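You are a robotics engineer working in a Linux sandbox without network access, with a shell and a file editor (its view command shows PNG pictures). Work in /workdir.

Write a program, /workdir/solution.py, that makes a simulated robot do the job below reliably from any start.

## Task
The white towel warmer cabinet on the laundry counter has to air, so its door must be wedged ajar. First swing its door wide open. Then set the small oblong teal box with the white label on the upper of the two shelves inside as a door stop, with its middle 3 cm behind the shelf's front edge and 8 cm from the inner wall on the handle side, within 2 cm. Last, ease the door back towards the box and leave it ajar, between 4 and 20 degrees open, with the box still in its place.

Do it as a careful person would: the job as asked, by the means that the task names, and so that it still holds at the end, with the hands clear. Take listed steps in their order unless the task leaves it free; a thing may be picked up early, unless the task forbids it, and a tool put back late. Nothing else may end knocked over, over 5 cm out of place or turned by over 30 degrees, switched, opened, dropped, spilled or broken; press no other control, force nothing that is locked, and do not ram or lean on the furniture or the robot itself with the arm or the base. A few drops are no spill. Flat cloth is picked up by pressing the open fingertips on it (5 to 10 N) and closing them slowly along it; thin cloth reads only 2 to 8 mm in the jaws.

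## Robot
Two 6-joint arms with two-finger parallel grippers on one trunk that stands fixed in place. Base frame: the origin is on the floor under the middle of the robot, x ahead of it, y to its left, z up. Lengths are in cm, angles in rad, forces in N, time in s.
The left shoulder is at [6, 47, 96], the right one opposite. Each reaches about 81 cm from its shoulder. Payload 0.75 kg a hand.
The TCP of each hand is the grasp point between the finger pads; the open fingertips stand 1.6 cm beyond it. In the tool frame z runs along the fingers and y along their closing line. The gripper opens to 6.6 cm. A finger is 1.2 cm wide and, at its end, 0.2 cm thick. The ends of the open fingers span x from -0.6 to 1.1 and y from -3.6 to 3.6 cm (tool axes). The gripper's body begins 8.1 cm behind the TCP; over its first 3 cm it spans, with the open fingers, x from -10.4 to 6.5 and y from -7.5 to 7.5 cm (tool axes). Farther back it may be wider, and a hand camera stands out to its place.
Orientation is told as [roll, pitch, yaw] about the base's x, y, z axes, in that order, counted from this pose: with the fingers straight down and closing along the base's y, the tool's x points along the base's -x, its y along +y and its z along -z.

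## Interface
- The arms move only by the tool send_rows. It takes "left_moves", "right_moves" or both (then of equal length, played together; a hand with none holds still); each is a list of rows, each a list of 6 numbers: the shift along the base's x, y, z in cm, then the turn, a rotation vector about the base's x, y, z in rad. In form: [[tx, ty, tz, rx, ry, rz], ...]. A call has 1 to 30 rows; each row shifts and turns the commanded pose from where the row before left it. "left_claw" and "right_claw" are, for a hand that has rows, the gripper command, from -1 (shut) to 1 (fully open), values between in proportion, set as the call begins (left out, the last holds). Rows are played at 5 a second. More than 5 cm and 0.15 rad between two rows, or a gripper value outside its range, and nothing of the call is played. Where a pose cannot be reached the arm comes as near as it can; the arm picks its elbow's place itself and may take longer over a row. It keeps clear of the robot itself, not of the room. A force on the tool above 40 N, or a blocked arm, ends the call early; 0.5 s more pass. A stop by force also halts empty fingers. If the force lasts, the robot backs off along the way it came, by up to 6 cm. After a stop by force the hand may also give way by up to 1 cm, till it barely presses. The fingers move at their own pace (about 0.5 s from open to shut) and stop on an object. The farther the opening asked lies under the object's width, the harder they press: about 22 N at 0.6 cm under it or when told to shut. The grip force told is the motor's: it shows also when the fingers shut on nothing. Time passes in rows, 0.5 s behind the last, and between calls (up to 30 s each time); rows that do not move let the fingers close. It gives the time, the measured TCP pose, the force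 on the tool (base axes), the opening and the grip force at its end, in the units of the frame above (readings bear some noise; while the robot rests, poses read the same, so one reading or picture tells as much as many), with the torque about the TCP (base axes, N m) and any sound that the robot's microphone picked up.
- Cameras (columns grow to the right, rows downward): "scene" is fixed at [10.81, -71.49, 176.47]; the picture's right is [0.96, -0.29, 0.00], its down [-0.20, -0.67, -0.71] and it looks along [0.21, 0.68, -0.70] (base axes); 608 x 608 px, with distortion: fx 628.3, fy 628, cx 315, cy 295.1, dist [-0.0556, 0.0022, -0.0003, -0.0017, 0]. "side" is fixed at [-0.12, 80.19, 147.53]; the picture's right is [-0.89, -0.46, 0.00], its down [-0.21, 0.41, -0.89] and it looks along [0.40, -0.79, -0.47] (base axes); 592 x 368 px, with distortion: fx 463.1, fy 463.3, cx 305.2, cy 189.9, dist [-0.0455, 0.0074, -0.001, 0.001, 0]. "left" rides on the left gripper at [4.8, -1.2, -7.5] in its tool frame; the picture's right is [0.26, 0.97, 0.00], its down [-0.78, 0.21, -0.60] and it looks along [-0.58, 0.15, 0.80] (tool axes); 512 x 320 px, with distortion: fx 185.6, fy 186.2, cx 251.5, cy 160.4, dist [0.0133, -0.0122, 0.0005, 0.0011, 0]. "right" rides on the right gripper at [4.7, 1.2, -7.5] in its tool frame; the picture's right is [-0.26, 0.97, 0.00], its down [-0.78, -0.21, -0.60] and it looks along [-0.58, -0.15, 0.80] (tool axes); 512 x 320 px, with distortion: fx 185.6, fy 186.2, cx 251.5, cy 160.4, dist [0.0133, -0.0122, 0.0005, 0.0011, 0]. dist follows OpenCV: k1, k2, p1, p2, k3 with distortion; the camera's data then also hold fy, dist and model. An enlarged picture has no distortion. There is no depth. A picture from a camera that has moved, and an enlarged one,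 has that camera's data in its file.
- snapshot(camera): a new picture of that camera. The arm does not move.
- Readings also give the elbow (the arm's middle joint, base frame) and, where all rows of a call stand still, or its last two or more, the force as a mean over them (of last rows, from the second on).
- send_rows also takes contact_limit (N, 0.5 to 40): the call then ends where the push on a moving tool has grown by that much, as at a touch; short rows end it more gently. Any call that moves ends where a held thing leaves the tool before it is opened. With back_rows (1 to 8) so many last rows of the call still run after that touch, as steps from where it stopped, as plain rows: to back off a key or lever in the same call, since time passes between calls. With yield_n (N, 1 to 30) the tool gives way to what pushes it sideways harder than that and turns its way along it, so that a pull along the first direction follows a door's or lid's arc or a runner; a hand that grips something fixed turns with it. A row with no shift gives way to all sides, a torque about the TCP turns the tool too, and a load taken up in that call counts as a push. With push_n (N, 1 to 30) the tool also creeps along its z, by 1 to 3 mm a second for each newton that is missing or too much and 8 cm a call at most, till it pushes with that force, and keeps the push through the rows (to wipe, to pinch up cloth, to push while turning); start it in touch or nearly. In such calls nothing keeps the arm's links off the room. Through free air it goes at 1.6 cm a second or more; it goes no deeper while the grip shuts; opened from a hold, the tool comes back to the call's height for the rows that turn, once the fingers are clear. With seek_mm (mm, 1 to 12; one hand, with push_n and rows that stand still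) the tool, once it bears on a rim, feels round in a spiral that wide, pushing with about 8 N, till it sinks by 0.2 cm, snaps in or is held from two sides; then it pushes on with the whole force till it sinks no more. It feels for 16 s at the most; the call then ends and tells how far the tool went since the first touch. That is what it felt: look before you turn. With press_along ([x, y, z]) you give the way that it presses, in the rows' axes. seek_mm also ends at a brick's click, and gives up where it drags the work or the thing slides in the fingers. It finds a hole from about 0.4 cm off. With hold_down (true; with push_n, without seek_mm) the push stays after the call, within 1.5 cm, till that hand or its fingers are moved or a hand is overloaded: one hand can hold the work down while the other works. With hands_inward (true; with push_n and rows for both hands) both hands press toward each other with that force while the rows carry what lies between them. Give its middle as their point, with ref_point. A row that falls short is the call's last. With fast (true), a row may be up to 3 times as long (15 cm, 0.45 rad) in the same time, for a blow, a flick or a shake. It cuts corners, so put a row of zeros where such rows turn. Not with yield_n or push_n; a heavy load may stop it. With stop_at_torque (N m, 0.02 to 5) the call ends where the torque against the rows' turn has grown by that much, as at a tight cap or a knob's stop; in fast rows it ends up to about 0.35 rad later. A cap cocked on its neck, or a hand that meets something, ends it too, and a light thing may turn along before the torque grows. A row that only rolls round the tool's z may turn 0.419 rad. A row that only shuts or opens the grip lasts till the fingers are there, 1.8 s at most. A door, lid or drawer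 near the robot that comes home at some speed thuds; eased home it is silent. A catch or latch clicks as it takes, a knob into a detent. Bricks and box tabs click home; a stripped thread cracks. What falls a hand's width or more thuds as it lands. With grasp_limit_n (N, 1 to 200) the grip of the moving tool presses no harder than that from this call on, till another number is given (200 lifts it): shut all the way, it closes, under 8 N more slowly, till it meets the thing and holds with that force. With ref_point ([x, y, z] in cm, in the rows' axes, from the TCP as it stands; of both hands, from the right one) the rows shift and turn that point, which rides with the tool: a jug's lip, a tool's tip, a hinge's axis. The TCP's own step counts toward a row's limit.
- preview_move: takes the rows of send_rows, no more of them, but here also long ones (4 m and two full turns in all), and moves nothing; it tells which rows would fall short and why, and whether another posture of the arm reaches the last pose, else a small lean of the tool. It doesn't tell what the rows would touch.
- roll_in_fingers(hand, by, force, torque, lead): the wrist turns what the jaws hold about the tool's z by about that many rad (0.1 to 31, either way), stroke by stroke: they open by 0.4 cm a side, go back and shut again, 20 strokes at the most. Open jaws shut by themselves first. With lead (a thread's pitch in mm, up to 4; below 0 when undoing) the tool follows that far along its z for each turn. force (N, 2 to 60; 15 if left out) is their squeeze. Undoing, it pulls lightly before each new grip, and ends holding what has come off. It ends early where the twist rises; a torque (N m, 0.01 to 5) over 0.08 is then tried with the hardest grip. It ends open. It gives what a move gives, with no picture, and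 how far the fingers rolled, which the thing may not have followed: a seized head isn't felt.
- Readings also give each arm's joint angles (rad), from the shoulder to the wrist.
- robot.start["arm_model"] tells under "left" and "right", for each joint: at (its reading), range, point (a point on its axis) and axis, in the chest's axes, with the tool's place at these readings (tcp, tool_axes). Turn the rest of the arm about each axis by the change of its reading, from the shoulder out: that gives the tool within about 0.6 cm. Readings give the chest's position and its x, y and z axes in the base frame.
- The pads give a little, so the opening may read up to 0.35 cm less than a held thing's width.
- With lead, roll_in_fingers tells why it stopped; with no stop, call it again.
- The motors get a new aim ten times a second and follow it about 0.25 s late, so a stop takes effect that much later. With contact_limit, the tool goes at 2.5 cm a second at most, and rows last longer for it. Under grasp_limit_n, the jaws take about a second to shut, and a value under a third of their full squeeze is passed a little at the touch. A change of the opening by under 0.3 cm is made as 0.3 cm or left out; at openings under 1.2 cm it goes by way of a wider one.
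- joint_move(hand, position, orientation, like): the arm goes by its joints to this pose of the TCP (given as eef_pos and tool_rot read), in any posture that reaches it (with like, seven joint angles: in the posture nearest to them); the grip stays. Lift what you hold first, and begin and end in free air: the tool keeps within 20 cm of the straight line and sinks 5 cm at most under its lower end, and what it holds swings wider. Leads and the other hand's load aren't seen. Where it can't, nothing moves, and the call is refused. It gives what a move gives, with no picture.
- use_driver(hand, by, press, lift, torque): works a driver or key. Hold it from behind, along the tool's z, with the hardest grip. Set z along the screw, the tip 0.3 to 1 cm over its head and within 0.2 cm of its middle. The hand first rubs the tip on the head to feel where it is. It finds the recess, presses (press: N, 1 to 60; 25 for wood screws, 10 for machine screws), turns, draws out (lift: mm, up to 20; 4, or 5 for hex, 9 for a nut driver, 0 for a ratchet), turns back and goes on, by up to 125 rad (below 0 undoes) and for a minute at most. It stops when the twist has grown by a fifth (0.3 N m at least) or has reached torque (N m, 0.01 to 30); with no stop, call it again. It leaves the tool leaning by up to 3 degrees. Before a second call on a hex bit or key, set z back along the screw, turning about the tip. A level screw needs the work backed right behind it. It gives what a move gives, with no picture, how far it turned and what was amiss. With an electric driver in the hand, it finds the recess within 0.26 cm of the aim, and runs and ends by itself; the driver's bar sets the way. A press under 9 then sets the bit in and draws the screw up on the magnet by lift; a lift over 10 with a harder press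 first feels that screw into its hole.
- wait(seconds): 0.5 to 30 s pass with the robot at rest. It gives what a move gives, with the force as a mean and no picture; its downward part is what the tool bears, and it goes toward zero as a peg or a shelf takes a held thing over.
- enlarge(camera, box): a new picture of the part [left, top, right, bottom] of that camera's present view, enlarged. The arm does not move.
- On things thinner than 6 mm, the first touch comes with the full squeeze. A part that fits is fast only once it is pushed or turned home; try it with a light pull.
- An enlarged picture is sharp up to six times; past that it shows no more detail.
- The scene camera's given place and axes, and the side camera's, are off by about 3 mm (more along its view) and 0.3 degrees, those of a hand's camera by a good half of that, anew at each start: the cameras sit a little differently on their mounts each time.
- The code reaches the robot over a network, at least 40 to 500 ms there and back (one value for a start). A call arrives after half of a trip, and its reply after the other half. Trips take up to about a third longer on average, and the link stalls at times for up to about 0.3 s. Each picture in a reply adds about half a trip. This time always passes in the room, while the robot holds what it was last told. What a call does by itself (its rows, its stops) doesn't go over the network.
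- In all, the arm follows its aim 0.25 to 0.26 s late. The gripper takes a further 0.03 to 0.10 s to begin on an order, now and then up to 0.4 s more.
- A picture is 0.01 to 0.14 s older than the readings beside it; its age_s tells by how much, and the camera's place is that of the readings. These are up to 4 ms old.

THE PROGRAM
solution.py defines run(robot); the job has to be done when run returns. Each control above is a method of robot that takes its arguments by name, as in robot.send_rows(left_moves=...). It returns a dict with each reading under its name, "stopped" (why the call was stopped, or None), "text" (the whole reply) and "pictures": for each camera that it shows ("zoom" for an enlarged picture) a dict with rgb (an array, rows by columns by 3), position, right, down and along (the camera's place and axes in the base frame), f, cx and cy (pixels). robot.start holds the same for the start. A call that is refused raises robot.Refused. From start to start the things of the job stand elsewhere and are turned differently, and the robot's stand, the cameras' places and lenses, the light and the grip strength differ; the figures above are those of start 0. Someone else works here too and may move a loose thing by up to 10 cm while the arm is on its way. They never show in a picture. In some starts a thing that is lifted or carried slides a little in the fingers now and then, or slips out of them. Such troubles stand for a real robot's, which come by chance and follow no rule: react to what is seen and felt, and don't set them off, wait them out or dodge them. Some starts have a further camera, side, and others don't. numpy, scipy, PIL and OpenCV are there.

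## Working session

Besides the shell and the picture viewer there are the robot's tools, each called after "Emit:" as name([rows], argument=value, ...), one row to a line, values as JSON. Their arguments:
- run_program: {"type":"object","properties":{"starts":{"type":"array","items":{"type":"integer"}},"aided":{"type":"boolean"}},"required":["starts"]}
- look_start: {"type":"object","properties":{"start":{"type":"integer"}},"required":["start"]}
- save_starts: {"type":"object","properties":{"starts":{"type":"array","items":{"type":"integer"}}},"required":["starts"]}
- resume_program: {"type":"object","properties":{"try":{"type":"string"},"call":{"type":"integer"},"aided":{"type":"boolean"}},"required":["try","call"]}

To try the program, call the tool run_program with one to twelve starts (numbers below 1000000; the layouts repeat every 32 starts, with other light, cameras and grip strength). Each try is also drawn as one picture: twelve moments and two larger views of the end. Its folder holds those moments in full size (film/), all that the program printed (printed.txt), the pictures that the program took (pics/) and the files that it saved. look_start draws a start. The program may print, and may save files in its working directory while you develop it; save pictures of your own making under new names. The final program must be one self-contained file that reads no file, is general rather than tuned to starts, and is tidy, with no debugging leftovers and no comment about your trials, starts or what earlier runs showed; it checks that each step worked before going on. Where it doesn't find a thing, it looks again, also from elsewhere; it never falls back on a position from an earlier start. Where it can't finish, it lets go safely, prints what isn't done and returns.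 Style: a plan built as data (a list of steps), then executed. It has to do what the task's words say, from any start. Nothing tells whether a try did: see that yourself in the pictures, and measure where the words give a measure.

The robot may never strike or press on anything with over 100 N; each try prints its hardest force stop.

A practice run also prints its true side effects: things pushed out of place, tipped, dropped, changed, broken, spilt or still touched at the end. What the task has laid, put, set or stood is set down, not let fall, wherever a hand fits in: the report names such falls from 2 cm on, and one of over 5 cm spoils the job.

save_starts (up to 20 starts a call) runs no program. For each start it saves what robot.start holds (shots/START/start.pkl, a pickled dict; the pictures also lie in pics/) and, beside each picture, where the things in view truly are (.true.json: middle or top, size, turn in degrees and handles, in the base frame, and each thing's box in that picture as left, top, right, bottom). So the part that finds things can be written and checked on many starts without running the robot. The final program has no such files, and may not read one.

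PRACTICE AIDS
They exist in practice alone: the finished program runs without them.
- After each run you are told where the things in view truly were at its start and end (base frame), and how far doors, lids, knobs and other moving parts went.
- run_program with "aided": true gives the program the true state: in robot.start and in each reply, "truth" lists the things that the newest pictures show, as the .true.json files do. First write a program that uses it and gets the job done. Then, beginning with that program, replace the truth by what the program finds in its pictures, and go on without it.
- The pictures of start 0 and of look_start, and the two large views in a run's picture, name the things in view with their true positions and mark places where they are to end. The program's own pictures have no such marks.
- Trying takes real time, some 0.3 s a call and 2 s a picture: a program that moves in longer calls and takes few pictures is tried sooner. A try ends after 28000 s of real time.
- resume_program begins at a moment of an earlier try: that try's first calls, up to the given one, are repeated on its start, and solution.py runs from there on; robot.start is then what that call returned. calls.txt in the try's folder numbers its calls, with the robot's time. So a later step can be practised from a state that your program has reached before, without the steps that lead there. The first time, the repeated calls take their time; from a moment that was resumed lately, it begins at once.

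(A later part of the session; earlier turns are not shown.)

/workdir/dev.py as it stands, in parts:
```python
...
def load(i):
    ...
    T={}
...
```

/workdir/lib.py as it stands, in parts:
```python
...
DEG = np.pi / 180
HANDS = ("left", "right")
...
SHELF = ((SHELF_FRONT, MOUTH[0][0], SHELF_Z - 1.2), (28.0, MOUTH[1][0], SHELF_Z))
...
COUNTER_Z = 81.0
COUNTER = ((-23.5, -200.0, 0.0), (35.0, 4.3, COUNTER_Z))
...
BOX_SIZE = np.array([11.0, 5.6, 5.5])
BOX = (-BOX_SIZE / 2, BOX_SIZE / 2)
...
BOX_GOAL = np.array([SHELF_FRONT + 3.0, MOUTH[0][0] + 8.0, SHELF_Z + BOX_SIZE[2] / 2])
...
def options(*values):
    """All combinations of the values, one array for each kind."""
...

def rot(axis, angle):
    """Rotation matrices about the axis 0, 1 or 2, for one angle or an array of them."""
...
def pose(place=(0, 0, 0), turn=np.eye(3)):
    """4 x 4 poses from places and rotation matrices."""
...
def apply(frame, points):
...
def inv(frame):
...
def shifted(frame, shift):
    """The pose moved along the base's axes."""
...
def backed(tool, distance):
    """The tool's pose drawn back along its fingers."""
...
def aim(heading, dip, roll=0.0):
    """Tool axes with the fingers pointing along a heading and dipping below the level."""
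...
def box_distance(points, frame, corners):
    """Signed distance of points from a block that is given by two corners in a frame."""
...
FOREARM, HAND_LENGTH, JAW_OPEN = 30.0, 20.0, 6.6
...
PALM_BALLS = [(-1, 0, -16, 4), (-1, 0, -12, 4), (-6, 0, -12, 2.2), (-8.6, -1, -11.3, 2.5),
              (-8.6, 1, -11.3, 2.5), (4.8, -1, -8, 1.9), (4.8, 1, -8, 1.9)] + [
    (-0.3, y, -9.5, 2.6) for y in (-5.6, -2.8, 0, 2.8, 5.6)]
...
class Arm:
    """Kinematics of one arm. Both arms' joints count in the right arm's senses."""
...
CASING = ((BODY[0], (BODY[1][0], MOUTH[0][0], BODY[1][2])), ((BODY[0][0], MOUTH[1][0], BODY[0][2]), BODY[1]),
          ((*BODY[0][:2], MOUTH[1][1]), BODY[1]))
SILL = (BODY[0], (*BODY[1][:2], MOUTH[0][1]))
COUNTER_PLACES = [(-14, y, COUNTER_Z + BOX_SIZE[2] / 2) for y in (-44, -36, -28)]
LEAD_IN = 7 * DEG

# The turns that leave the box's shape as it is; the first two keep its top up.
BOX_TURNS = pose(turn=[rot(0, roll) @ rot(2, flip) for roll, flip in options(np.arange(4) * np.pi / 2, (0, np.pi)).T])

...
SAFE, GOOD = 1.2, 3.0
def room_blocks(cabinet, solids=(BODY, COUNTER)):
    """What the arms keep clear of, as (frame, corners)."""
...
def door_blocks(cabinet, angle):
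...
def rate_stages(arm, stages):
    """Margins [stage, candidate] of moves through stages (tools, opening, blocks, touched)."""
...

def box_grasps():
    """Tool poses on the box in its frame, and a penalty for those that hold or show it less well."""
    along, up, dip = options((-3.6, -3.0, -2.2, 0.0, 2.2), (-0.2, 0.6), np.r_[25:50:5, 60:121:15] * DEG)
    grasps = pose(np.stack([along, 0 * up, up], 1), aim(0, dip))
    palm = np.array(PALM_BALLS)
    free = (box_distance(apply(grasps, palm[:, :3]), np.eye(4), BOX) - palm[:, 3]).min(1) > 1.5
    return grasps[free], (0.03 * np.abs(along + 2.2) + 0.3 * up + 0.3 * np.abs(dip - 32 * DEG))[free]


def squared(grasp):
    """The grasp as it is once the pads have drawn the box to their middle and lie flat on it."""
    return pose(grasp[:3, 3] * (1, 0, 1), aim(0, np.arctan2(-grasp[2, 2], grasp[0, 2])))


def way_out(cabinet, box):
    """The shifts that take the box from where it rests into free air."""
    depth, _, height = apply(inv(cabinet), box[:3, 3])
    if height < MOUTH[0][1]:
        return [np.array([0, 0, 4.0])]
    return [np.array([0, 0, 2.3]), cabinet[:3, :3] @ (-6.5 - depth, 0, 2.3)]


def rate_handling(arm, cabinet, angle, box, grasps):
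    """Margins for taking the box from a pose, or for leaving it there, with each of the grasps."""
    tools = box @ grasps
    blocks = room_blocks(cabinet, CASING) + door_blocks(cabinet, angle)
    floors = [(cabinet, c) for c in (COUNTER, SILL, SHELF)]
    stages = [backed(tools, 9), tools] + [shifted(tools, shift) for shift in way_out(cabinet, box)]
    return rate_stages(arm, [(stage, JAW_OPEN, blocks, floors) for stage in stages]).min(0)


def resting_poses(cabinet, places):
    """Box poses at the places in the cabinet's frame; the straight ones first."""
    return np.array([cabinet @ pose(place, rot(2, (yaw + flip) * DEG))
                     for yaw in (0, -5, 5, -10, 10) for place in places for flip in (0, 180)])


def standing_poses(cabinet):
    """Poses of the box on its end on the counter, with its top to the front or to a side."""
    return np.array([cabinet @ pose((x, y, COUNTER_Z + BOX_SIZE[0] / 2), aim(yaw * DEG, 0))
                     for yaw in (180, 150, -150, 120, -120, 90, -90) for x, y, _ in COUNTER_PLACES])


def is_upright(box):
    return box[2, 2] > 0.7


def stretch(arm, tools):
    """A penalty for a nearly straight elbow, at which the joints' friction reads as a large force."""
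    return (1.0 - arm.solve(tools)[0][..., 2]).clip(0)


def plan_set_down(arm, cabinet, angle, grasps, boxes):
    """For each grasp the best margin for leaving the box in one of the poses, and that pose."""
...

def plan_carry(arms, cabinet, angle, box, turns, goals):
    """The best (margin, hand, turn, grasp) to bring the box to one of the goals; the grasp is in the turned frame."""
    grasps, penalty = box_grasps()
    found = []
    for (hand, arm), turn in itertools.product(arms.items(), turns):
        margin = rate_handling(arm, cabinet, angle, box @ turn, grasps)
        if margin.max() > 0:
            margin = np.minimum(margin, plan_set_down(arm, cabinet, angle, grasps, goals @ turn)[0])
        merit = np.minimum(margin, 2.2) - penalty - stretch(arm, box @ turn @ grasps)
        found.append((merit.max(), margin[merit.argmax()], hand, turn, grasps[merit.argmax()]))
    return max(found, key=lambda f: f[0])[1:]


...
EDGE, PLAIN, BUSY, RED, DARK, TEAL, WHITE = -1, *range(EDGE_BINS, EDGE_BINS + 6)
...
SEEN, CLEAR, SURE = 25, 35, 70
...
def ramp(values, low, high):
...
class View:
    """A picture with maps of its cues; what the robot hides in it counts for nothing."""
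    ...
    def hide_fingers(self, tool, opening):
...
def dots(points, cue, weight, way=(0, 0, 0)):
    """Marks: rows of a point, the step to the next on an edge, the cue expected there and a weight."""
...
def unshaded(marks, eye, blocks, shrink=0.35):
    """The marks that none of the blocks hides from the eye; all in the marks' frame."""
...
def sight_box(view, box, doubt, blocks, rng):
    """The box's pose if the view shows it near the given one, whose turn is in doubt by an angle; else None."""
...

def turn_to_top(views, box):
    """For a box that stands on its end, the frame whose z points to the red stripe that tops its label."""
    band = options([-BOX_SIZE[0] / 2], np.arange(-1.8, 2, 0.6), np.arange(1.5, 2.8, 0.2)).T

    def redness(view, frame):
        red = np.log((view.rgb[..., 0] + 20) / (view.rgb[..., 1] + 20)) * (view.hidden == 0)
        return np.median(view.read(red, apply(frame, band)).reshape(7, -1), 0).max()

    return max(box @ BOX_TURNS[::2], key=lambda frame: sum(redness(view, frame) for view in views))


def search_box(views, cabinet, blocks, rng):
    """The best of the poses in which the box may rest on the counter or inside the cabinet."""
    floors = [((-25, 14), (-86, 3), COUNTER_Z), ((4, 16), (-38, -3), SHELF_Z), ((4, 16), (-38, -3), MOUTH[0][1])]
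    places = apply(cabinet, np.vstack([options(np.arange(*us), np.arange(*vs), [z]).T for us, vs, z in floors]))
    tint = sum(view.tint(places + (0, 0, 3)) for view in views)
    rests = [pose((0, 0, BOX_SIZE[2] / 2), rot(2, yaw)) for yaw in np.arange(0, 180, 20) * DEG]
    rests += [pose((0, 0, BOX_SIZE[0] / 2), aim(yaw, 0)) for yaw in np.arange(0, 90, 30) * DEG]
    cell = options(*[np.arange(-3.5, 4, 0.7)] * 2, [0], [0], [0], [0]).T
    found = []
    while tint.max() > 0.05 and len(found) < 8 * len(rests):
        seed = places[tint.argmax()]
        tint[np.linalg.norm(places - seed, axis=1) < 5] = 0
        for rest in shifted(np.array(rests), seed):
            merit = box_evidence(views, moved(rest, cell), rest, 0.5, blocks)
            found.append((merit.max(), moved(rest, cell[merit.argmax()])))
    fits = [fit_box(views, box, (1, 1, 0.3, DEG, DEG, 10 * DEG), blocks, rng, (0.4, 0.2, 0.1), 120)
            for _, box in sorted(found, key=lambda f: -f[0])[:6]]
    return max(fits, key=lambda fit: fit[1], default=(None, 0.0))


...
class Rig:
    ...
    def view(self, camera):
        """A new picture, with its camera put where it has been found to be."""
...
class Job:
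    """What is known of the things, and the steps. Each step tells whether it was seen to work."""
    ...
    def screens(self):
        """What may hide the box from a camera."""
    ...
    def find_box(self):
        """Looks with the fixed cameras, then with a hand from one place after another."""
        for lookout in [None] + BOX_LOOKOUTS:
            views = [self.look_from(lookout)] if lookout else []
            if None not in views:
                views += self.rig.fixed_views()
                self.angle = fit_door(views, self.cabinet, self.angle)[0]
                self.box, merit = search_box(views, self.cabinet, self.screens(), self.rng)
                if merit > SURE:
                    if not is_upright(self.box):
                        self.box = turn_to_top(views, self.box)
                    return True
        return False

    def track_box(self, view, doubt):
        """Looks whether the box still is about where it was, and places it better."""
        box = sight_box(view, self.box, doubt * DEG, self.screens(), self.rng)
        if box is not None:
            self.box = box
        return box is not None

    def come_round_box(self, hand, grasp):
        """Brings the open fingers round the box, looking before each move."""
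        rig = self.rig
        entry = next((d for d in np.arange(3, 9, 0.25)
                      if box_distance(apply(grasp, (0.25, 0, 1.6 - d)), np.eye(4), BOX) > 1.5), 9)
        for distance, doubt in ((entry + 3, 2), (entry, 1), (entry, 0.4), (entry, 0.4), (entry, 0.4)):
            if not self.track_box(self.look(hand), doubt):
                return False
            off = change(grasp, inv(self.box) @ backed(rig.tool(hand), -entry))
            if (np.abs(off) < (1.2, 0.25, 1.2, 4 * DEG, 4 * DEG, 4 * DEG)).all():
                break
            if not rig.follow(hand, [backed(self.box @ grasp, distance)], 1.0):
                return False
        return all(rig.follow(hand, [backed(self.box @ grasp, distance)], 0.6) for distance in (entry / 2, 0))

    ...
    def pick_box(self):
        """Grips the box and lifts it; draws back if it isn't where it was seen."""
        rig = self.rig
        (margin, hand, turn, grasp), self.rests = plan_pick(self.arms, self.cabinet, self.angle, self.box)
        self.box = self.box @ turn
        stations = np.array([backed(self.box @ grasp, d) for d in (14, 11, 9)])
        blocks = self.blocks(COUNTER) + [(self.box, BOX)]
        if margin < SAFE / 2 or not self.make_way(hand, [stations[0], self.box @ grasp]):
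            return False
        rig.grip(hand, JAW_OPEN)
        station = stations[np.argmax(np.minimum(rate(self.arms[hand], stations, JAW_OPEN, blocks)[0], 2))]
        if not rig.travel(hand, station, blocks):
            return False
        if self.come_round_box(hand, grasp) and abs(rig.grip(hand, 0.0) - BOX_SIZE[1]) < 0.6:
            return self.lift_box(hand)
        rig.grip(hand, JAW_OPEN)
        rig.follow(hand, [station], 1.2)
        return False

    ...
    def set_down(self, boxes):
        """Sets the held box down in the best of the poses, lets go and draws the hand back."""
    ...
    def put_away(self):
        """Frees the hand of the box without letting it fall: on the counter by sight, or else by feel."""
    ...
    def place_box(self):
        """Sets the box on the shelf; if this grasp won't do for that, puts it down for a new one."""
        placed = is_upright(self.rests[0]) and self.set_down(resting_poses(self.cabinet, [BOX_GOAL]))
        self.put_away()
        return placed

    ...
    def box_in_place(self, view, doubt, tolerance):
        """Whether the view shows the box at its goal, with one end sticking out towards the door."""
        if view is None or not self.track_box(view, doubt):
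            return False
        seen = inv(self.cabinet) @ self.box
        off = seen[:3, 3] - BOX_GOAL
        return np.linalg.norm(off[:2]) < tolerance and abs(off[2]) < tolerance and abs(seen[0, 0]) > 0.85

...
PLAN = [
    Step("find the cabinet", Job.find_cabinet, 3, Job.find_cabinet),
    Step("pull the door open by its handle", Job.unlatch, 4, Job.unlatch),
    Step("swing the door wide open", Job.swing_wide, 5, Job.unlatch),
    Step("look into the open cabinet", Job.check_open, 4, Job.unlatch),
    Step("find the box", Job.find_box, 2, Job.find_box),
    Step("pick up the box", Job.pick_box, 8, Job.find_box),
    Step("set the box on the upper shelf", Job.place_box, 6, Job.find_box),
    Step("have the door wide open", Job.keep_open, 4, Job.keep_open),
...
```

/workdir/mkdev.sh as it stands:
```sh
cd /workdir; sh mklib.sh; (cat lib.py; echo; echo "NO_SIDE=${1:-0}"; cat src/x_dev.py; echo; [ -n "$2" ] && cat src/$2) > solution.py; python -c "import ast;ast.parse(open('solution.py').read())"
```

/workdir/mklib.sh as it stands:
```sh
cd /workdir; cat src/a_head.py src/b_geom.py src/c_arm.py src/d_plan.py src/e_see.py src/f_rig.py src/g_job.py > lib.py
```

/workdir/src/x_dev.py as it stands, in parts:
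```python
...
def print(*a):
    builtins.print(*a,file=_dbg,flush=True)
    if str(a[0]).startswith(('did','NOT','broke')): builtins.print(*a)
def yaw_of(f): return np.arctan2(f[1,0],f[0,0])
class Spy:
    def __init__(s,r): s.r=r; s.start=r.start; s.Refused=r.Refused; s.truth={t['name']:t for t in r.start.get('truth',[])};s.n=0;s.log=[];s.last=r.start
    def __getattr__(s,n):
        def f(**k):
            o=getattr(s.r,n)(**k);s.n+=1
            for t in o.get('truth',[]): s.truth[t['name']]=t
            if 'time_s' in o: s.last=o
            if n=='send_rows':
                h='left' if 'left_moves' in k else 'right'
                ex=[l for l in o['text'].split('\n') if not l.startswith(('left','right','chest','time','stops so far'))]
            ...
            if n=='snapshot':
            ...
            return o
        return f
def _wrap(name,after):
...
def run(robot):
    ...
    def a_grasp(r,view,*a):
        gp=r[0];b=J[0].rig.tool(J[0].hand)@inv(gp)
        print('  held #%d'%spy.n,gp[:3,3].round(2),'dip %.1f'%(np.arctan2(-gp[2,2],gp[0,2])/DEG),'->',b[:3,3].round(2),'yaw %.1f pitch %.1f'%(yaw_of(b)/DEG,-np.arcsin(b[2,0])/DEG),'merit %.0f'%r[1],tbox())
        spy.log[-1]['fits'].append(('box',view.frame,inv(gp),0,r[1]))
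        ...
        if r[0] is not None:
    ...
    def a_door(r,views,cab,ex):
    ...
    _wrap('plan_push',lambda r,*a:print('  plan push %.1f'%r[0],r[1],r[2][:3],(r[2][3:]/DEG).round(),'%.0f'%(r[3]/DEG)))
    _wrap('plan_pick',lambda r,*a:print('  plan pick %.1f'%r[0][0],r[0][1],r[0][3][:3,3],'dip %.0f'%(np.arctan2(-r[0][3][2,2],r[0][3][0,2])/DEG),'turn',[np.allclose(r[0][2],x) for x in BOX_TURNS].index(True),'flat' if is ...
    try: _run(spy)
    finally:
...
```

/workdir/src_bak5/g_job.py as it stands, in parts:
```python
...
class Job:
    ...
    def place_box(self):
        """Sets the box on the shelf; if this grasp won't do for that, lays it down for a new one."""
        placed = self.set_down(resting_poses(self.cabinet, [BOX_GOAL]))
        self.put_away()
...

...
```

View /workdir/v/m.png

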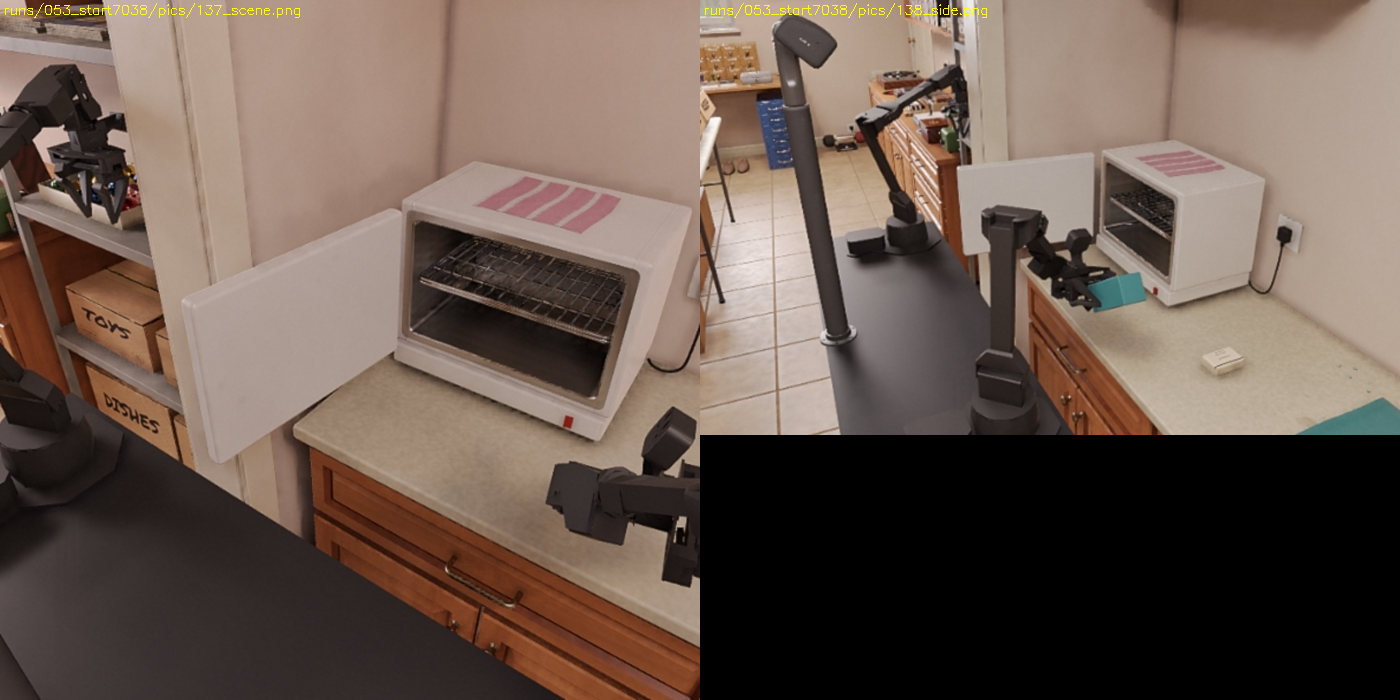

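```bash
cd /workdir && cat ed.py | head -20; python - <<'E'
import re
def sub(f,a,b):
    s=open(f).read(); assert s.count(a)==1,(f,a,s.count(a)); open(f,'w').write(s.replace(a,b))
s=open('src/e_see.py').read()
i=s.index('def turn_to_top');j=s.index('def search_box')
sub('src/e_see.py',s[i:j],'''def label_evidence(view, box, blocks):
    """How well the view suits a label on the box's -x end with its red stripe along +z, and a teal other end."""
    back, heights = inv(box), np.arange(-2.7, 2.8, 0.2)
    eye = apply(back, view.frame[:3, 3])
    end = np.sign(eye[0]) * BOX_SIZE[0] / 2
    face = dots(options([end], np.arange(-1.8, 2, 0.6), heights).T, RED, 1.0)
    free = unshaded(face, eye, [(back @ frame, corners) for frame, corners in blocks])
    shown = view.read(view.hidden == 0, apply(box, free[:, :3])).sum() / len(face)
    pixels = BOX_SIZE[1] * view.picture["f"] * (abs(eye[0]) - abs(end)) / np.sum((eye - (end, 0, 0)) ** 2)
    redness = np.log((view.rgb[..., 0] + 20) / (view.rgb[..., 1] + 20)) * (view.hidden == 0)
    rows = np.median(view.read(redness, apply(box, face[:, :3])).reshape(-1, len(heights)), 0)
    label = ramp(np.median(rows), -0.3, -0.1)
    stripe = ramp(rows[heights > 1.4].max() - np.median(rows), 0, 0.5)
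    return ramp(pixels, 4, 20) * ramp(shown, 0.5, 0.8) * (label * (1 + stripe) if end < 0 else 1 - label)


def turn_by_label(views, box, expected, blocks):
    """Of the frames that suit the box's shape, the one that its label shows; else the one nearest the expected."""
    return max(box @ BOX_TURNS, key=lambda frame: sum(label_evidence(view, frame, blocks) for view in views)
               + 0.1 * np.sum(frame[:3, :3] * expected[:3, :3]) + 0.03 * (frame[2, 2] - frame[2, 0]))


''')
E
sh mklib.sh; ls runs/*/log.pkl | wc -l
cat > l1.py <<'E'
import pickle,glob,sys,lib
from lib import *
from multiprocessing import Pool
def one(f):
    out=[]
    try: log=pickle.load(open(f,'rb'))
    except Exception as e: return out
    cab=None
    for e in log:
        for fit in e['fits']:
            if fit[0]=='cab': cab,ang=fit[2],fit[3]
            if fit[0]!='box' or fit[4]<SEEN or cab is None: continue
            kind,frame,box,_,merit=fit
            if np.linalg.norm(frame[:3,3])<20: continue
            t=e['truth'].get('slide box')
            if not t or np.linalg.norm(np.array(t['centre'])-box[:3,3])>2.5: continue
            v=View(dict(e['pic'],rgb=cv2.imdecode(e['pic']['rgb'],1)));v.frame=frame
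            cam=e['cam']
            if cam in HANDS:
                r=e['reading'];roll,pitch,yaw=r[cam+'_tool_rot']
                read=pose(r[cam+'_eef_pos'],rot(2,yaw)@rot(1,pitch)@rot(0,roll)@rot(1,np.pi))
                own=View(dict(e['pic'],rgb=v.picture['rgb'])).frame
                v.hide_fingers(frame@inv(own)@read,r[cam+'_grip_width'])
            blocks=room_blocks(cab,(*CASING,SILL))+door_blocks(cab,ang)[:1]
            frames=box@BOX_TURNS
            sc=np.array([label_evidence(v,fr,blocks) for fr in frames])
            if t['tilt']<10:
                ty=(t['yaw']+90)*DEG
                k=int(np.argmax([np.sum(fr[:3,:3]*rot(2,ty)) for fr in frames]))
            else: k=-1
            out.append((f,e['n'],cam,box[2,3]>95,ang<40*DEG,t['tilt'],t['yaw'],k,sc,merit,np.linalg.norm(frame[:3,3]-box[:3,3])))
    return out
if __name__=='__main__':
    fs=sorted(glob.glob('runs/0[2-4]*/log.pkl'))
    with Pool(2) as p: res=sum(p.map(one,fs),[])
    pickle.dump(res,open('l1.pkl','wb'));print(len(res))
E
time python l1.py
python - <<'E'
import pickle,numpy as np
np.set_printoptions(precision=2,suppress=True,linewidth=200)
R=pickle.load(open('/workdir/l1.pkl','rb'))
groups={}
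for r in R:
    f,n,cam,shelf,ajar,tilt,yaw,k,sc,merit,d=r
    if k<0: continue
    g=('hand' if cam in('left','right') else cam,'gap' if ajar else 'shelf' if shelf else 'counter')
    groups.setdefault(g,[]).append((sc[k]-np.delete(sc,k).max(),f,n,sc,k,merit,d,yaw))
for g,v in groups.items():
    v.sort(key=lambda x:x[0]);m=np.array([x[0] for x in v])
    print(g,len(v),np.percentile(m,[0,1,5,25,50,100]))
    for x in v[:4]: print('     %.2f'%x[0],x[1][5:-8],x[2],x[3],x[4],'merit %.0f d %.0f'%x[5:7],x[7])
E
```

```text
def sub(path,old,new):
    path='src/'+path if '/' not in path else path
    t=open(path).read()
    assert t.count(old)==1,(path,old,t.count(old))
    open(path,'w').write(t.replace(old,new))
161
1269
('scene', 'counter') 194 [-0.08 -0.07 -0.01 -0.    0.01  0.71]
     -0.08 041_start6248 69 [0.96 0.   1.01 0.   1.04 0.   1.01 0.  ] 0 merit 143 d 116 -84.0
     -0.07 045_start4009 86 [1.01 0.   1.02 0.   1.07 0.   1.04 0.  ] 0 merit 186 d 112 -87.0
     -0.07 025_start2038 80 [0.25 0.   0.26 0.   0.32 0.   0.24 0.  ] 0 merit 221 d 116 -92.0
     -0.04 022_start0 70 [0.11 0.   0.11 0.   0.15 0.   0.15 0.  ] 0 merit 287 d 121 -90.0
('hand', 'counter') 520 [0.   0.   0.31 0.93 0.95 0.99]
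     0.00 021_start29 34 [0. 0. 0. 0. 0. 0. 0. 0.] 0 merit 115 d 30 -90.0
     0.00 022_start8 99 [0. 0. 0. 0. 0. 0. 0. 0.] 0 merit 120 d 49 59.0
     0.00 022_start8 105 [0. 0. 0. 0. 0. 0. 0. 0.] 0 merit 110 d 48 59.0
     0.00 022_start8 111 [0. 0. 0. 0. 0. 0. 0. 0.] 0 merit 103 d 48 59.0
('hand', 'shelf') 109 [0.62 0.68 0.74 0.85 0.93 1.  ]
     0.62 041_start6240 101 [1.67 0.   1.01 0.   1.04 0.   1.   0.  ] 0 merit 61 d 32 -90.0
     0.68 027_start2018 160 [1.75 0.   1.   0.   1.07 0.   1.01 0.  ] 0 merit 57 d 33 -84.0
     0.71 044_start4001 82 [1.73 0.   1.   0.   1.02 0.   1.   0.  ] 0 merit 64 d 33 -90.0
     0.71 025_start2038 125 [1.82 0.   1.   0.   1.11 0.   1.01 0.  ] 0 merit 63 d 32 -90.0
('hand', 'gap') 108 [0.   0.   0.01 0.17 0.24 0.62]
     0.00 025_start2038 145 [0. 0. 0. 0. 0. 0. 0. 0.] 0 merit 57 d 36 -90.0
     0.00 041_start6217 83 [0. 0. 0. 0. 0. 0. 0. 0.] 0 merit 57 d 36 -90.0
     0.00 042_start6015 80 [0. 0. 0. 0. 0. 0. 0. 0.] 0 merit 52 d 36 -90.0
     0.00 041_start5031 89 [0.28 0.   0.24 0.   0.28 0.   0.23 0.  ] 0 merit 63 d 36 -90.0
('side', 'counter') 177 [-0.2  -0.03 -0.    0.    0.04  0.74]
     -0.20 045_start4010 45 [0.   1.   0.   1.   0.   1.2  0.   1.09] 1 merit 175 d 86 -90.0
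     -0.06 022_start0 71 [0.23 0.   0.27 0.   0.29 0.   0.22 0.  ] 0 merit 287 d 108 -90.0
     -0.03 027_start2018 103 [0.95 0.   0.98 0.   0.97 0.   0.97 0.  ] 0 merit 166 d 124 -87.0
     -0.01 041_start6248 37 [0.27 0.   0.28 0.   0.27 0.   0.27 0.  ] 0 merit 142 d 187 -90.0
real	0m28.522s
user	0m48.220s
sys	0m2.424s
```

```bash
cd /workdir && python - <<'E'
from ed import sub
s=open('src/d_plan.py').read()
def between(a,b):
    i=s.index(a);return s[i:s.index(b,i)] if b else s[i:]
sub('d_plan.py','# The turns that leave the box\'s shape as it is; the first two keep its top up.\n','# The turns that leave the box\'s shape as it is.\n')
sub('d_plan.py',between('def box_grasps','def way_out'),'''def box_grasps():
    """Tool poses on the box in its frame, and a penalty for those that hold or show it less well."""
    along, up, dip = options((-3.6, -3.0, -2.2, 0.0, 2.2), (-0.2, 0.6), np.r_[25:50:5, 60:121:15] * DEG)
    grasps = pose(np.stack([along, 0 * up, up], 1), aim(0, dip))
    palm = np.array(PALM_BALLS)
    free = (box_distance(apply(grasps, palm[:, :3]), np.eye(4), BOX) - palm[:, 3]).min(1) > 1.5
    penalty = 0.03 * np.abs(along + 2.2) + 0.3 * up + 0.3 * np.abs(dip - 32 * DEG)
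    return np.concatenate(BOX_TURNS[:, None] @ grasps[free]), np.tile(penalty[free], len(BOX_TURNS))


def squared(grasp):
    """The grasp as it is once the pads have drawn the box to their middle and lie flat on it."""
    across = grasp[:3, 1].round()
    place, along = grasp[:3, [3, 2]].T * (1 - np.abs(across))
    along /= np.linalg.norm(along)
    return pose(place, np.column_stack([np.cross(across, along), across, along]))


''')
s=open('src/d_plan.py').read()
sub('d_plan.py',between('def rate_handling','def stretch'),'''def rate_handling(arm, cabinet, angle, box, grasps):
    """Margins for taking the box from a pose, or for leaving it there, with each of the grasps."""
    tools, margins = box @ grasps, np.full(len(grasps), -50.0)
    from_above = (np.abs(tools[:, 2, 1]) < 0.4) & (tools[:, 2, 2] < 0.1)
    if from_above.any():
        tools = tools[from_above]
        blocks = room_blocks(cabinet, CASING) + door_blocks(cabinet, angle)
        floors = [(cabinet, c) for c in (COUNTER, SILL, SHELF)]
        stages = [backed(tools, 9), tools] + [shifted(tools, shift) for shift in way_out(cabinet, box)]
        margins[from_above] = rate_stages(arm, [(stage, JAW_OPEN, blocks, floors) for stage in stages]).min(0)
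    return margins


def resting_poses(cabinet, places):
    """Poses of the box, top up and label to the front, at places in the cabinet's frame; the straight ones first."""
    return np.array([cabinet @ pose(place, rot(2, yaw * DEG)) for yaw in (0, -5, 5, -10, 10) for place in places])


def standing_poses(cabinet):
    """Poses of the box on the counter with its label up."""
    return np.array([cabinet @ pose((x, y, COUNTER_Z + BOX_SIZE[0] / 2), aim(yaw * DEG, 0))
                     for yaw in (180, 150, -150, 120, -120, 90, -90, 60, -60, 30, -30, 0)
                     for x, y, _ in COUNTER_PLACES])


''')
s=open('src/d_plan.py').read()
sub('d_plan.py',between('def plan_carry',None),'''def plan_carry(arms, cabinet, angle, box, goals):
    """The best (margin, hand, grasp) to bring the box to one of the goals."""
    found = []
    for hand, arm in arms.items():
        grasps, penalty = box_grasps()
        margin = rate_handling(arm, cabinet, angle, box, grasps)
        grasps, penalty, margin = (a[margin >= min(margin.max(), 0)] for a in (grasps, penalty, margin))
        margin = np.minimum(margin, plan_set_down(arm, cabinet, angle, grasps, goals)[0])
        merit = np.minimum(margin, 2.2) - penalty - stretch(arm, box @ grasps)
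        found.append((merit.max(), margin[merit.argmax()], hand, grasps[merit.argmax()]))
    return max(found, key=lambda f: f[0])[1:]


def carry_goals(arms, cabinet, angle, box):
    """Sets of poses to bring the box to, each with those in which it may go back on the counter; the best first.

    After the shelf comes a better place on the counter. A tipped box is righted by way of standing
    on its end, at best so that the next grasp takes it to the shelf, or else laid down anew.
    """
    shelf, counter = resting_poses(cabinet, [BOX_GOAL]), resting_poses(cabinet, COUNTER_PLACES)
    yield shelf, counter
    others = [counter, counter @ BOX_TURNS[1]]
    if box[2, 2] < 0.7:
        stands = standing_poses(cabinet)
        margins = np.array([plan_carry(arms, cabinet, angle, stand, shelf)[0] for stand in stands])
        others = [counter, stands[margins >= min(margins.max(), 2.0)], stands] + [
            np.concatenate(counter[:3, None] @ turns) for turns in (BOX_TURNS[::2], BOX_TURNS[1::2])]
    yield from zip(others, others)


def plan_pick(arms, cabinet, angle, box):
    """The (margin, hand, grasp) for the best goal that has room, and where the box may go back on the counter."""
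    found = []
    for goals, rests in carry_goals(arms, cabinet, angle, box):
        found.append((plan_carry(arms, cabinet, angle, box, goals), rests))
        if found[-1][0][0] >= SAFE:
            break
    return max(found, key=lambda f: f[0][0].round(1))


''')
sub('g_job.py','''                self.box, merit = search_box(views, self.cabinet, self.screens(), self.rng)
                if merit > SURE:
                    if not is_upright(self.box):
                        self.box = turn_to_top(views, self.box)
                    return True
''','''                box, merit = search_box(views, self.cabinet, self.screens(), self.rng)
                if merit > SURE:
                    stayed = self.box is not None and np.linalg.norm((box - self.box)[:3, 3]) < 3
                    views, expected = ([], self.box) if stayed else (views, self.cabinet)
                    self.box = turn_by_label(views, box, expected, self.screens())
                    return True
''')
sub('g_job.py','''        """Looks whether the box still is about where it was, and places it better."""
        box = sight_box(view, self.box, doubt * DEG, self.screens(), self.rng)
        if box is not None:
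            self.box = box
        return box is not None
''','''        """Looks whether the box lies about where and which way up it was thought to, and notes how it does."""
        box = sight_box(view, self.box, doubt * DEG, self.screens(), self.rng)
        if box is None:
            return False
        self.box = turn_by_label([view], box, box, self.screens())
        return np.allclose(self.box, box)
''')
sub('g_job.py','''            if (np.abs(off) < (1.2, 0.25, 1.2, 4 * DEG, 4 * DEG, 4 * DEG)).all():
''','''            if (np.abs(off) < np.repeat([1.2, 4 * DEG], 3)).all() and abs(off[:3] @ grasp[:3, 1]) < 0.25:
''')
sub('g_job.py','''        (margin, hand, turn, grasp), self.rests = plan_pick(self.arms, self.cabinet, self.angle, self.box)
        self.box = self.box @ turn
''','''        (margin, hand, grasp), self.rests = plan_pick(self.arms, self.cabinet, self.angle, self.box)
''')
sub('g_job.py',"placed = is_upright(self.rests[0]) and self.set_down(","placed = self.set_down(")
sub('g_job.py','''shows the box at its goal, with one end sticking out towards the door."""''','''shows the box at its goal, top up and with its label sticking out towards the door."""''')
sub('g_job.py',"abs(off[2]) < tolerance and abs(seen[0, 0]) > 0.85","abs(off[2]) < tolerance and np.diag(seen).min() > 0.85")
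sub('g_job.py','Job.pick_box, 8,','Job.pick_box, 12,')
sub('g_job.py','Job.place_box, 6,','Job.place_box, 10,')
E
sed -n 1,10p src/a_head.py; sh mklib.sh; python -c "import lib"; grep -n "is_upright\|turn_to_top" lib.py; awk 'length>120' lib.py
cat > l2.py <<'E'
"""Chains of regrasps from random poses, with the label known only when the hand faces it."""
import lib,dev,sys,time
from lib import *
from multiprocessing import Pool
start,_=dev.load(0)
arms={h:Arm(h,start) for h in HANDS}
CABS=[(59.9,44.8),(64.9,44.8),(59.9,19.8),(64.9,14.8)]
def name(b):
    if abs(b[2,0])>.7: return 'S%s%+04.0f'%('up' if b[2,0]<0 else 'DN',np.arctan2(b[1,2],b[0,2])/DEG)
    return '%s%+04.0f'%('top' if b[2,2]>.7 else 'back' if b[2,2]<-.7 else 'side',np.arctan2(b[1,0],b[0,0])/DEG)
def one(seed):
    r=np.random.default_rng(seed);cab=pose((*CABS[seed%4],0))
    kind=(seed//4)%6;x,y=r.uniform(-19,-6),r.uniform(-55,-25);yaw=r.normal(0,25)*DEG
    if kind<4: box=cab@pose((x,y,83.75),rot(2,yaw))@BOX_TURNS[[2,4,6,r.choice([1,3,5,7])][kind]]
    else: box=cab@pose((x,y,86.5),aim(r.uniform(-3.2,3.2),0))@BOX_TURNS[kind-4]
    out='%3d cab%d (%3.0f %3.0f) '%(seed,seed%4,x,y)+name(box);t=time.time();tmax=0
    shelf=resting_poses(cab,[BOX_GOAL])
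    for k in range(7):
        t=time.time();(m,h,g),rests=plan_pick(arms,cab,96*DEG,box);tmax=max(tmax,time.time()-t)
        if m<SAFE/2: out+=' STUCK %.1f'%m;break
        dip=-np.arcsin((box@g)[2,2])/DEG
        (ms,),_=plan_set_down(arms[h],cab,96*DEG,g[None],shelf)
        if ms>SAFE/2: out+=' -%s%.1f/%.0f-> SHELF'%(h[0],m,dip);break
        box=plan_set_down(arms[h],cab,96*DEG,g[None],rests)[1][0];out+=' -%s%.1f/%.0f-> %s'%(h[0],m,dip,name(box))
    else: out+=' LOOP'
    return out+'  %.1fs'%tmax
if __name__=='__main__':
    with Pool(2) as p:
        for o in p.imap(one,range(int(sys.argv[1]),int(sys.argv[2]))): print(o,flush=True)
E
OMP_NUM_THREADS=1 python l2.py 0 72
```

```text
"""Wedges the towel warmer's door ajar with the teal box.

The cabinet, its door and the box are found by fitting their shapes to the edges and colours in
the pictures. The cabinet in a hand's own picture also shows where that hand truly is, which
corrects the soft arm's readings. PLAN, at the end, lists the steps; run() carries them out.

Lengths are in cm and angles in rad. The cabinet's frame has its origin on the floor under
the door's hinge, x into the cabinet, y towards the hinge side and z up.
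"""
import itertools
  0 cab0 (-11 -47) side+016 -r2.9/45-> Sup+180 -l2.3/55-> SHELF  4.8s
  1 cab1 (-12 -26) side+008 -l2.9/45-> Sup+120 -l2.6/60-> SHELF  3.9s
  2 cab2 (-16 -46) side-010 -r2.7/35-> Sup+180 -r2.5/60-> SHELF  5.1s
  3 cab3 (-18 -48) side+010 -r2.6/75-> Sup+090 -r2.5/60-> SHELF  4.4s
  4 cab0 ( -7 -40) back+042 -r2.5/45-> Sup+090 -l2.5/60-> SHELF  4.6s
  5 cab1 ( -9 -31) back-006 -l2.9/45-> Sup-090 -r3.2/45-> top+000 -l2.3/30-> SHELF  4.5s
  6 cab2 (-12 -45) back-064 -r2.9/45-> Sup+120 -r2.5/60-> SHELF  4.9s
  7 cab3 (-11 -28) back-007 -r2.9/45-> Sup+120 -r2.5/60-> SHELF  4.5s
  8 cab0 (-15 -25) side-034 -l1.8/60-> Sup+180 -l2.3/55-> SHELF  4.7s
  9 cab1 ( -8 -46) side-041 -l2.3/45-> Sup+180 -l2.6/60-> SHELF  3.7s
 10 cab2 ( -7 -49) side-020 -r2.9/45-> Sup-120 -r2.5/60-> SHELF  5.0s
 11 cab3 (-17 -40) side+031 -r2.6/75-> Sup-090 -r2.5/60-> SHELF  4.4s
 12 cab0 (-16 -27) top-161 -l2.4/75-> top+000 -l2.3/30-> SHELF  0.5s
 13 cab1 ( -8 -29) side-156 -l1.9/75-> side+000 -l2.4/35-> Sup+120 -l2.6/60-> SHELF  4.0s
 14 cab2 ( -8 -44) side+141 -r1.5/60-> Sup-120 -r2.5/60-> SHELF  5.1s
 15 cab3 (-10 -31) top+144 -r2.1/75-> top-005 -r2.2/30-> SHELF  0.2s
 16 cab0 (-12 -42) Sup-056 -r2.6/55-> Sup-060 -r2.1/30-> top+000 -l2.3/30-> SHELF  5.3s
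 17 cab1 ( -8 -50) Sup-048 STUCK -1.0  3.8s
 18 cab2 (-14 -33) Sup-153 -r2.4/60-> SHELF  0.2s
 19 cab3 (-14 -27) Sup-161 -r2.5/60-> SHELF  0.2s
 20 cab0 (-15 -41) SDN+008 -l2.4/55-> side+180 -l2.9/75-> side+000 -l2.4/35-> Sup+180 -l2.3/55-> SHELF  5.6s
 21 cab1 ( -9 -37) SDN-151 -l2.4/55-> side-180 -l2.4/35-> side-180 -l2.4/35-> side-180 -l2.4/35-> side-180 -l2.4/35-> side-180 -l2.4/35-> side-180 -l2.4/35-> side-180 LOOP  4.2s
 22 cab2 (-14 -49) SDN+056 -r1.3/15-> side+000 -r2.5/40-> Sup-120 -r2.5/60-> SHELF  5.1s
 23 cab3 (-10 -36) SDN-142 -r1.2/15-> top-010 -r2.1/35-> SHELF  4.0s
 24 cab0 (-15 -43) side-029 -l2.4/40-> Sup+120 -l2.5/60-> SHELF  4.9s
 25 cab1 (-17 -55) side-013 -r2.8/40-> Sup+150 -l2.2/60-> SHELF  4.0s
 26 cab2 (-13 -48) side+029 -r1.8/60-> Sup+120 -r2.5/60-> SHELF  4.7s
 27 cab3 (-10 -46) side+024 -r2.3/60-> Sup+180 -r2.5/60-> SHELF  4.3s
 28 cab0 ( -8 -28) back-006 -l2.9/45-> Sup-090 -r2.4/55-> top+000 -l2.3/30-> SHELF  5.5s
 29 cab1 (-18 -40) back-004 -r2.2/40-> Sup+090 -l2.2/60-> SHELF  3.8s
 30 cab2 (-16 -42) back-024 -r2.2/35-> Sup+150 -r2.5/60-> SHELF  5.1s
 31 cab3 ( -7 -53) back+015 -r2.5/60-> Sup+120 -r2.5/60-> SHELF  4.2s
 32 cab0 (-17 -38) side-001 -l2.3/30-> Sup+180 -l2.3/55-> SHELF  5.0s
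 33 cab1 (-13 -38) side+015 -l2.3/40-> Sup+180 -l2.6/60-> SHELF  3.6s
 34 cab2 (-19 -29) side+064 -r2.2/45-> Sup-120 -r2.5/60-> SHELF  5.2s
 35 cab3 (-15 -41) side+029 -r2.6/75-> Sup-090 -r2.5/60-> SHELF  4.3s
 36 cab0 (-17 -43) side+173 -l3.1/75-> side+000 -l2.4/35-> Sup+120 -l2.5/60-> SHELF  4.9s
 37 cab1 (-10 -35) side+147 -l4.5/60-> side-180 -l2.8/90-> side+000 -l2.4/35-> Sup+120 -l2.6/60-> SHELF  3.9s
 38 cab2 (-13 -48) side-161 -r2.5/75-> side+000 -r2.5/40-> Sup-120 -r2.5/60-> SHELF  5.2s
 39 cab3 (-12 -39) side-175 -r1.7/75-> Sup-090 -r2.5/60-> SHELF  4.2s
 40 cab0 (-10 -34) Sup-161 -l2.5/60-> SHELF  0.2s
 41 cab1 ( -7 -32) Sup+120 -l2.6/60-> SHELF  0.1s
 42 cab2 ( -9 -42) Sup+072 -r3.1/60-> Sup+150 -r2.5/60-> SHELF  5.0s
 43 cab3 (-11 -54) Sup+124 -r2.5/60-> SHELF  0.1s
 44 cab0 (-17 -47) SDN+172 -l1.8/15-> top+000 -l2.3/30-> SHELF  4.7s
 45 cab1 (-12 -39) SDN+114 -l2.4/55-> top+180 -l2.4/35-> top+180 -l2.4/35-> top+180 -l2.4/35-> top+180 -l2.4/35-> top+180 -l2.4/35-> top+180 -l2.4/35-> top+180 LOOP  4.1s
 46 cab2 ( -7 -53) SDN+045 -r1.2/15-> side+000 -r2.5/40-> Sup-120 -r2.5/60-> SHELF  5.0s
 47 cab3 ( -9 -32) SDN-145 STUCK -0.1  4.0s
 48 cab0 (-14 -37) side+005 -l2.3/35-> Sup+120 -l2.5/60-> SHELF  4.4s
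 49 cab1 (-14 -37) side+006 -l2.4/35-> Sup+120 -l2.6/60-> SHELF  3.6s
 50 cab2 ( -9 -30) side+017 -r2.9/45-> Sup+180 -r2.5/60-> SHELF  4.8s
 51 cab3 ( -7 -46) side+002 -r2.1/40-> Sup+180 -r2.5/60-> SHELF  4.1s
 52 cab0 (-11 -38) back-002 -l2.9/45-> Sup-090 -r2.4/55-> top+000 -l2.3/30-> SHELF  4.9s
 53 cab1 (-19 -33) back+022 -r2.8/35-> Sup+090 -l2.2/60-> SHELF  3.6s
 54 cab2 (-16 -39) back+031 -r2.0/60-> Sup-030 -r2.5/60-> SHELF  4.6s
 55 cab3 ( -8 -29) back-008 -r2.9/45-> Sup+120 -r2.5/60-> SHELF  4.0s
 56 cab0 (-10 -54) side+045 -r3.6/60-> Sup-090 -r2.4/55-> top+000 -l2.3/30-> SHELF  4.8s
 57 cab1 (-10 -41) side+039 -r2.6/45-> Sup-060 -l1.4/65-> Sup-120 -l2.6/65-> SHELF  4.1s
 58 cab2 (-15 -29) side-053 -r3.2/75-> Sup-120 -r2.5/60-> SHELF  4.8s
 59 cab3 (-11 -30) side+048 -r3.7/60-> Sup-120 -r2.5/60-> SHELF  4.5s
 60 cab0 (-15 -54) side-160 -r2.4/40-> side-180 -l2.9/75-> side+000 -l2.4/35-> Sup+120 -l2.5/60-> SHELF  5.5s
 61 cab1 (-14 -32) back+166 -l4.0/90-> back+000 -l1.8/25-> Sup-120 -l2.6/65-> SHELF  4.1s
 62 cab2 (-11 -33) top+168 -r2.5/75-> top+000 -r2.3/30-> SHELF  0.4s
 63 cab3 (-12 -25) back+139 -r1.7/45-> back-180 -r1.4/75-> Sup+000 -r3.4/60-> Sup+180 -r2.5/60-> SHELF  4.7s
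 64 cab0 ( -7 -39) Sup-067 -l2.4/30-> Sup+180 -l2.3/55-> SHELF  5.0s
 65 cab1 (-18 -39) Sup+035 -l2.6/50-> Sup+120 -l2.6/60-> SHELF  3.9s
 66 cab2 ( -7 -34) Sup+046 -r2.2/55-> Sup+150 -r2.5/60-> SHELF  5.0s
 67 cab3 (-14 -51) Sup-074 -r2.5/60-> SHELF  0.1s
 68 cab0 (-13 -30) SDN+046 -l2.4/55-> back-180 -l2.9/75-> back+000 -l1.8/25-> Sup-150 -l2.5/60-> SHELF  5.0s
 69 cab1 (-11 -39) SDN+086 -l2.4/55-> side+180 -l2.4/35-> side+180 -l2.4/35-> side+180 -l2.4/35-> side+180 -l2.4/35-> side+180 -l2.4/35-> side+180 -l2.4/35-> side+180 LOOP  4.1s
 70 cab2 (-14 -33) SDN+171 -r1.8/15-> top-010 -r2.1/35-> SHELF  4.9s
 71 cab3 (-16 -39) SDN+049 -r2.4/55-> side+180 -r1.4/75-> Sup-090 -r2.5/60-> SHELF  5.1s
```

```bash
cd /workdir && python - <<'E'
from ed import sub
s=open('src/d_plan.py').read()
def between(a,b):
    i=s.index(a);return s[i:s.index(b,i)] if b else s[i:]
sub('d_plan.py',between('def carry_goals',None),'''def stopovers(arms, cabinet, angle, box):
    """Sets of poses on the counter by way of which the box gets to the shelf, the shortest way first.

    A tipped box is righted by standing it on its end and gripping it anew by its other pair of sides.
    """
    def leading_to(goals, poses):
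        margins = np.array([plan_carry(arms, cabinet, angle, start, goals)[0] for start in poses])
        return poses[margins >= min(margins.max(), 2.0)]

    shelf, tipped = resting_poses(cabinet, [BOX_GOAL]), box[2, 2] < 0.7
    rolls = BOX_TURNS[::2] if tipped else BOX_TURNS[:1]
    straight = leading_to(shelf, resting_poses(cabinet, COUNTER_PLACES))
    yield straight
    if tipped:
        yield leading_to(shelf, standing_poses(cabinet))
        yield standing_poses(cabinet)
        yield np.concatenate(straight[:, None] @ rolls)
    askew = resting_poses(cabinet, COUNTER_PLACES, (45, -45, 90, -90, 135, -135, 180))
    yield np.concatenate(leading_to(straight, askew)[:, None] @ rolls)


def plan_pick(arms, cabinet, angle, box):
    """The (margin, hand, grasp) for the shelf or else a stopover, and the poses for setting the box on the counter."""
    found = [(plan_carry(arms, cabinet, angle, box, resting_poses(cabinet, [BOX_GOAL])),
              resting_poses(cabinet, COUNTER_PLACES))]
    if found[0][0][0] < SAFE:
        for rests in stopovers(arms, cabinet, angle, box):
            found.append((plan_carry(arms, cabinet, angle, box, rests), rests))
            if found[-1][0][0] >= SAFE:
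                break
    return max(found, key=lambda f: f[0][0])


''')
sub('d_plan.py',between('def resting_poses','def standing_poses'),'''def resting_poses(cabinet, places, yaws=(0, -5, 5, -10, 10)):
    """Poses of the box, top up, at places in the cabinet's frame; at a yaw of 0 its label faces the front."""
    return np.array([cabinet @ pose(place, rot(2, yaw * DEG)) for yaw in yaws for place in places])


''')
sub('d_plan.py','for y in (-44, -36, -28)]','for y in (-44, -36, -28, -52)]')
E
sh mklib.sh; awk 'length>120' lib.py; OMP_NUM_THREADS=1 timeout 560 python l2.py 0 72 > l2a.txt; grep -c SHELF l2a.txt; awk '{n=gsub(/->/,"->"); if (n>3 || $0 !~ /SHELF/) print}' l2a.txt; awk '{print $NF}' l2a.txt | sort -n | tail -3
```

```text
70
 17 cab1 ( -8 -50) Sup-048 STUCK -1.0  10.9s
 21 cab1 ( -9 -37) SDN-151 -l2.4/55-> side+180 -l2.8/90-> side+000 -l2.4/35-> Sup+120 -l2.6/60-> SHELF  11.2s
 47 cab3 ( -9 -32) SDN-145 STUCK -0.1  20.0s
 69 cab1 (-11 -39) SDN+086 -l2.4/55-> side+180 -l2.8/90-> side+000 -l2.4/35-> Sup+180 -l2.6/60-> SHELF  11.9s
11.5s
11.9s
20.0s
```

```bash
cd /workdir && python - <<'E'
from ed import sub
s=open('src/x_dev.py').read()
i=s.index("    _wrap('plan_pick'");j=s.index("    try: _run")
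sub('x_dev.py',s[i:j],'''    _wrap('plan_pick',lambda r,arms,cab,ang,box:print('  plan pick %.1f'%r[0][0],lie(box),r[0][1],r[0][2][:3,3],'dip %.0f'%(-np.arcsin((box@r[0][2])[2,2])/DEG),'rests',len(r[1]),lie(r[1][0])))
    _wrap('turn_by_label',lambda r,views,box,ex,bl:print('  label',lie(ex),'->',lie(r),np.round([sum(label_evidence(v,f,bl) for v in views) for f in r@BOX_TURNS],2)))
''')
sub('x_dev.py','class Spy:','''def lie(b):
    if abs(b[2,0])>.7: return 'S%s%+04.0f'%('up' if b[2,0]<0 else 'DN',np.arctan2(b[1,2],b[0,2])/DEG)
    return '%s%+04.0f'%('top' if b[2,2]>.7 else 'back' if b[2,2]<-.7 else 'side',np.arctan2(b[1,0],b[0,0])/DEG)
class Spy:''')
sub('x_dev.py',"startswith(('did','NOT','broke'))","startswith(('NOT','broke','HOOK'))")
sub('x_dev.py',"np.arctan2(-gp[2,2],gp[0,2])/DEG),'->'","-np.arcsin((b@gp)[2,2])/DEG),'->'")
E
cat > src/x_roll.py <<'E'
def hook(spy,J):
    import os
    case=CASES[int.from_bytes(os.urandom(2),'big')%len(CASES)]
    state=dict(setup=True,first=True)
    tbl=turn_by_label
    def blind(views,box,expected,blocks):
        if not state['setup']: return tbl(views,box,expected,blocks)
        r=tbl([],box,expected,blocks)
        if state['first']:
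            state['first']=False;r=r@inv(BOX_TURNS[3 if case=='down' else case])
        return r
    globals()['turn_by_label']=blind
    place0=Job.place_box
    def place(s):
        if state['setup']:
            flat=s.rests[0][2,2]>.7 and s.rests[0][0,0]>.9
            s.put_away()
            if (abs(s.box[2,0])>.7 if case=='down' else flat):
                state['setup']=False;s.box=None;s.rig.view('scene');b=spy.truth.get('slide box')
                print('HOOK case',case,'#%d'%spy.n,b['centre'],'yaw',b['yaw'],'tilt',b['tilt'])
            return False
        return place0(s)
    PLAN[6]=PLAN[6]._replace(act=place,tries=14);PLAN[5]=PLAN[5]._replace(tries=14)
CASES=[2,4,6]
E
sh mkdev.sh 0 x_roll.py; cat summ.py | head -30
```

```text
import pickle,json,glob,numpy as np,os,sys
ids=sorted(int(x) for x in os.listdir('shots'))
for i in ids:
    s=pickle.load(open(f'shots/{i}/start.pkl','rb'))
    T={}
    for f in glob.glob(f'shots/{i}/pics/*.true.json'):
        for t in json.load(open(f))['things']: T[t['name']]=t
    d=T.get('towel warmer door');b=T.get('slide box')
    p=np.array(d['pivot']);h=np.array(d['handles'][0]);c=np.array(d['centre'])
    print(i,list(s['pictures']),'L',s['left_eef_pos'],'R',s['right_eef_pos'],s['chest position'], s['pictures']['scene']['position'])
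    print('   door',d['centre'],'h',d['handles'],'piv',d['pivot'],d['axis'],d['now'],d['shut_open'],'R=%.1f'%np.linalg.norm((h-p)[:2]),'ang %.1f'%np.degrees(np.arctan2(*(c-p)[1::-1])))
    if b: print('   box',b['centre'],b['size'],b['yaw'],b['foot_top_z'], [k for k in T if k not in('towel warmer door','slide box')])
```

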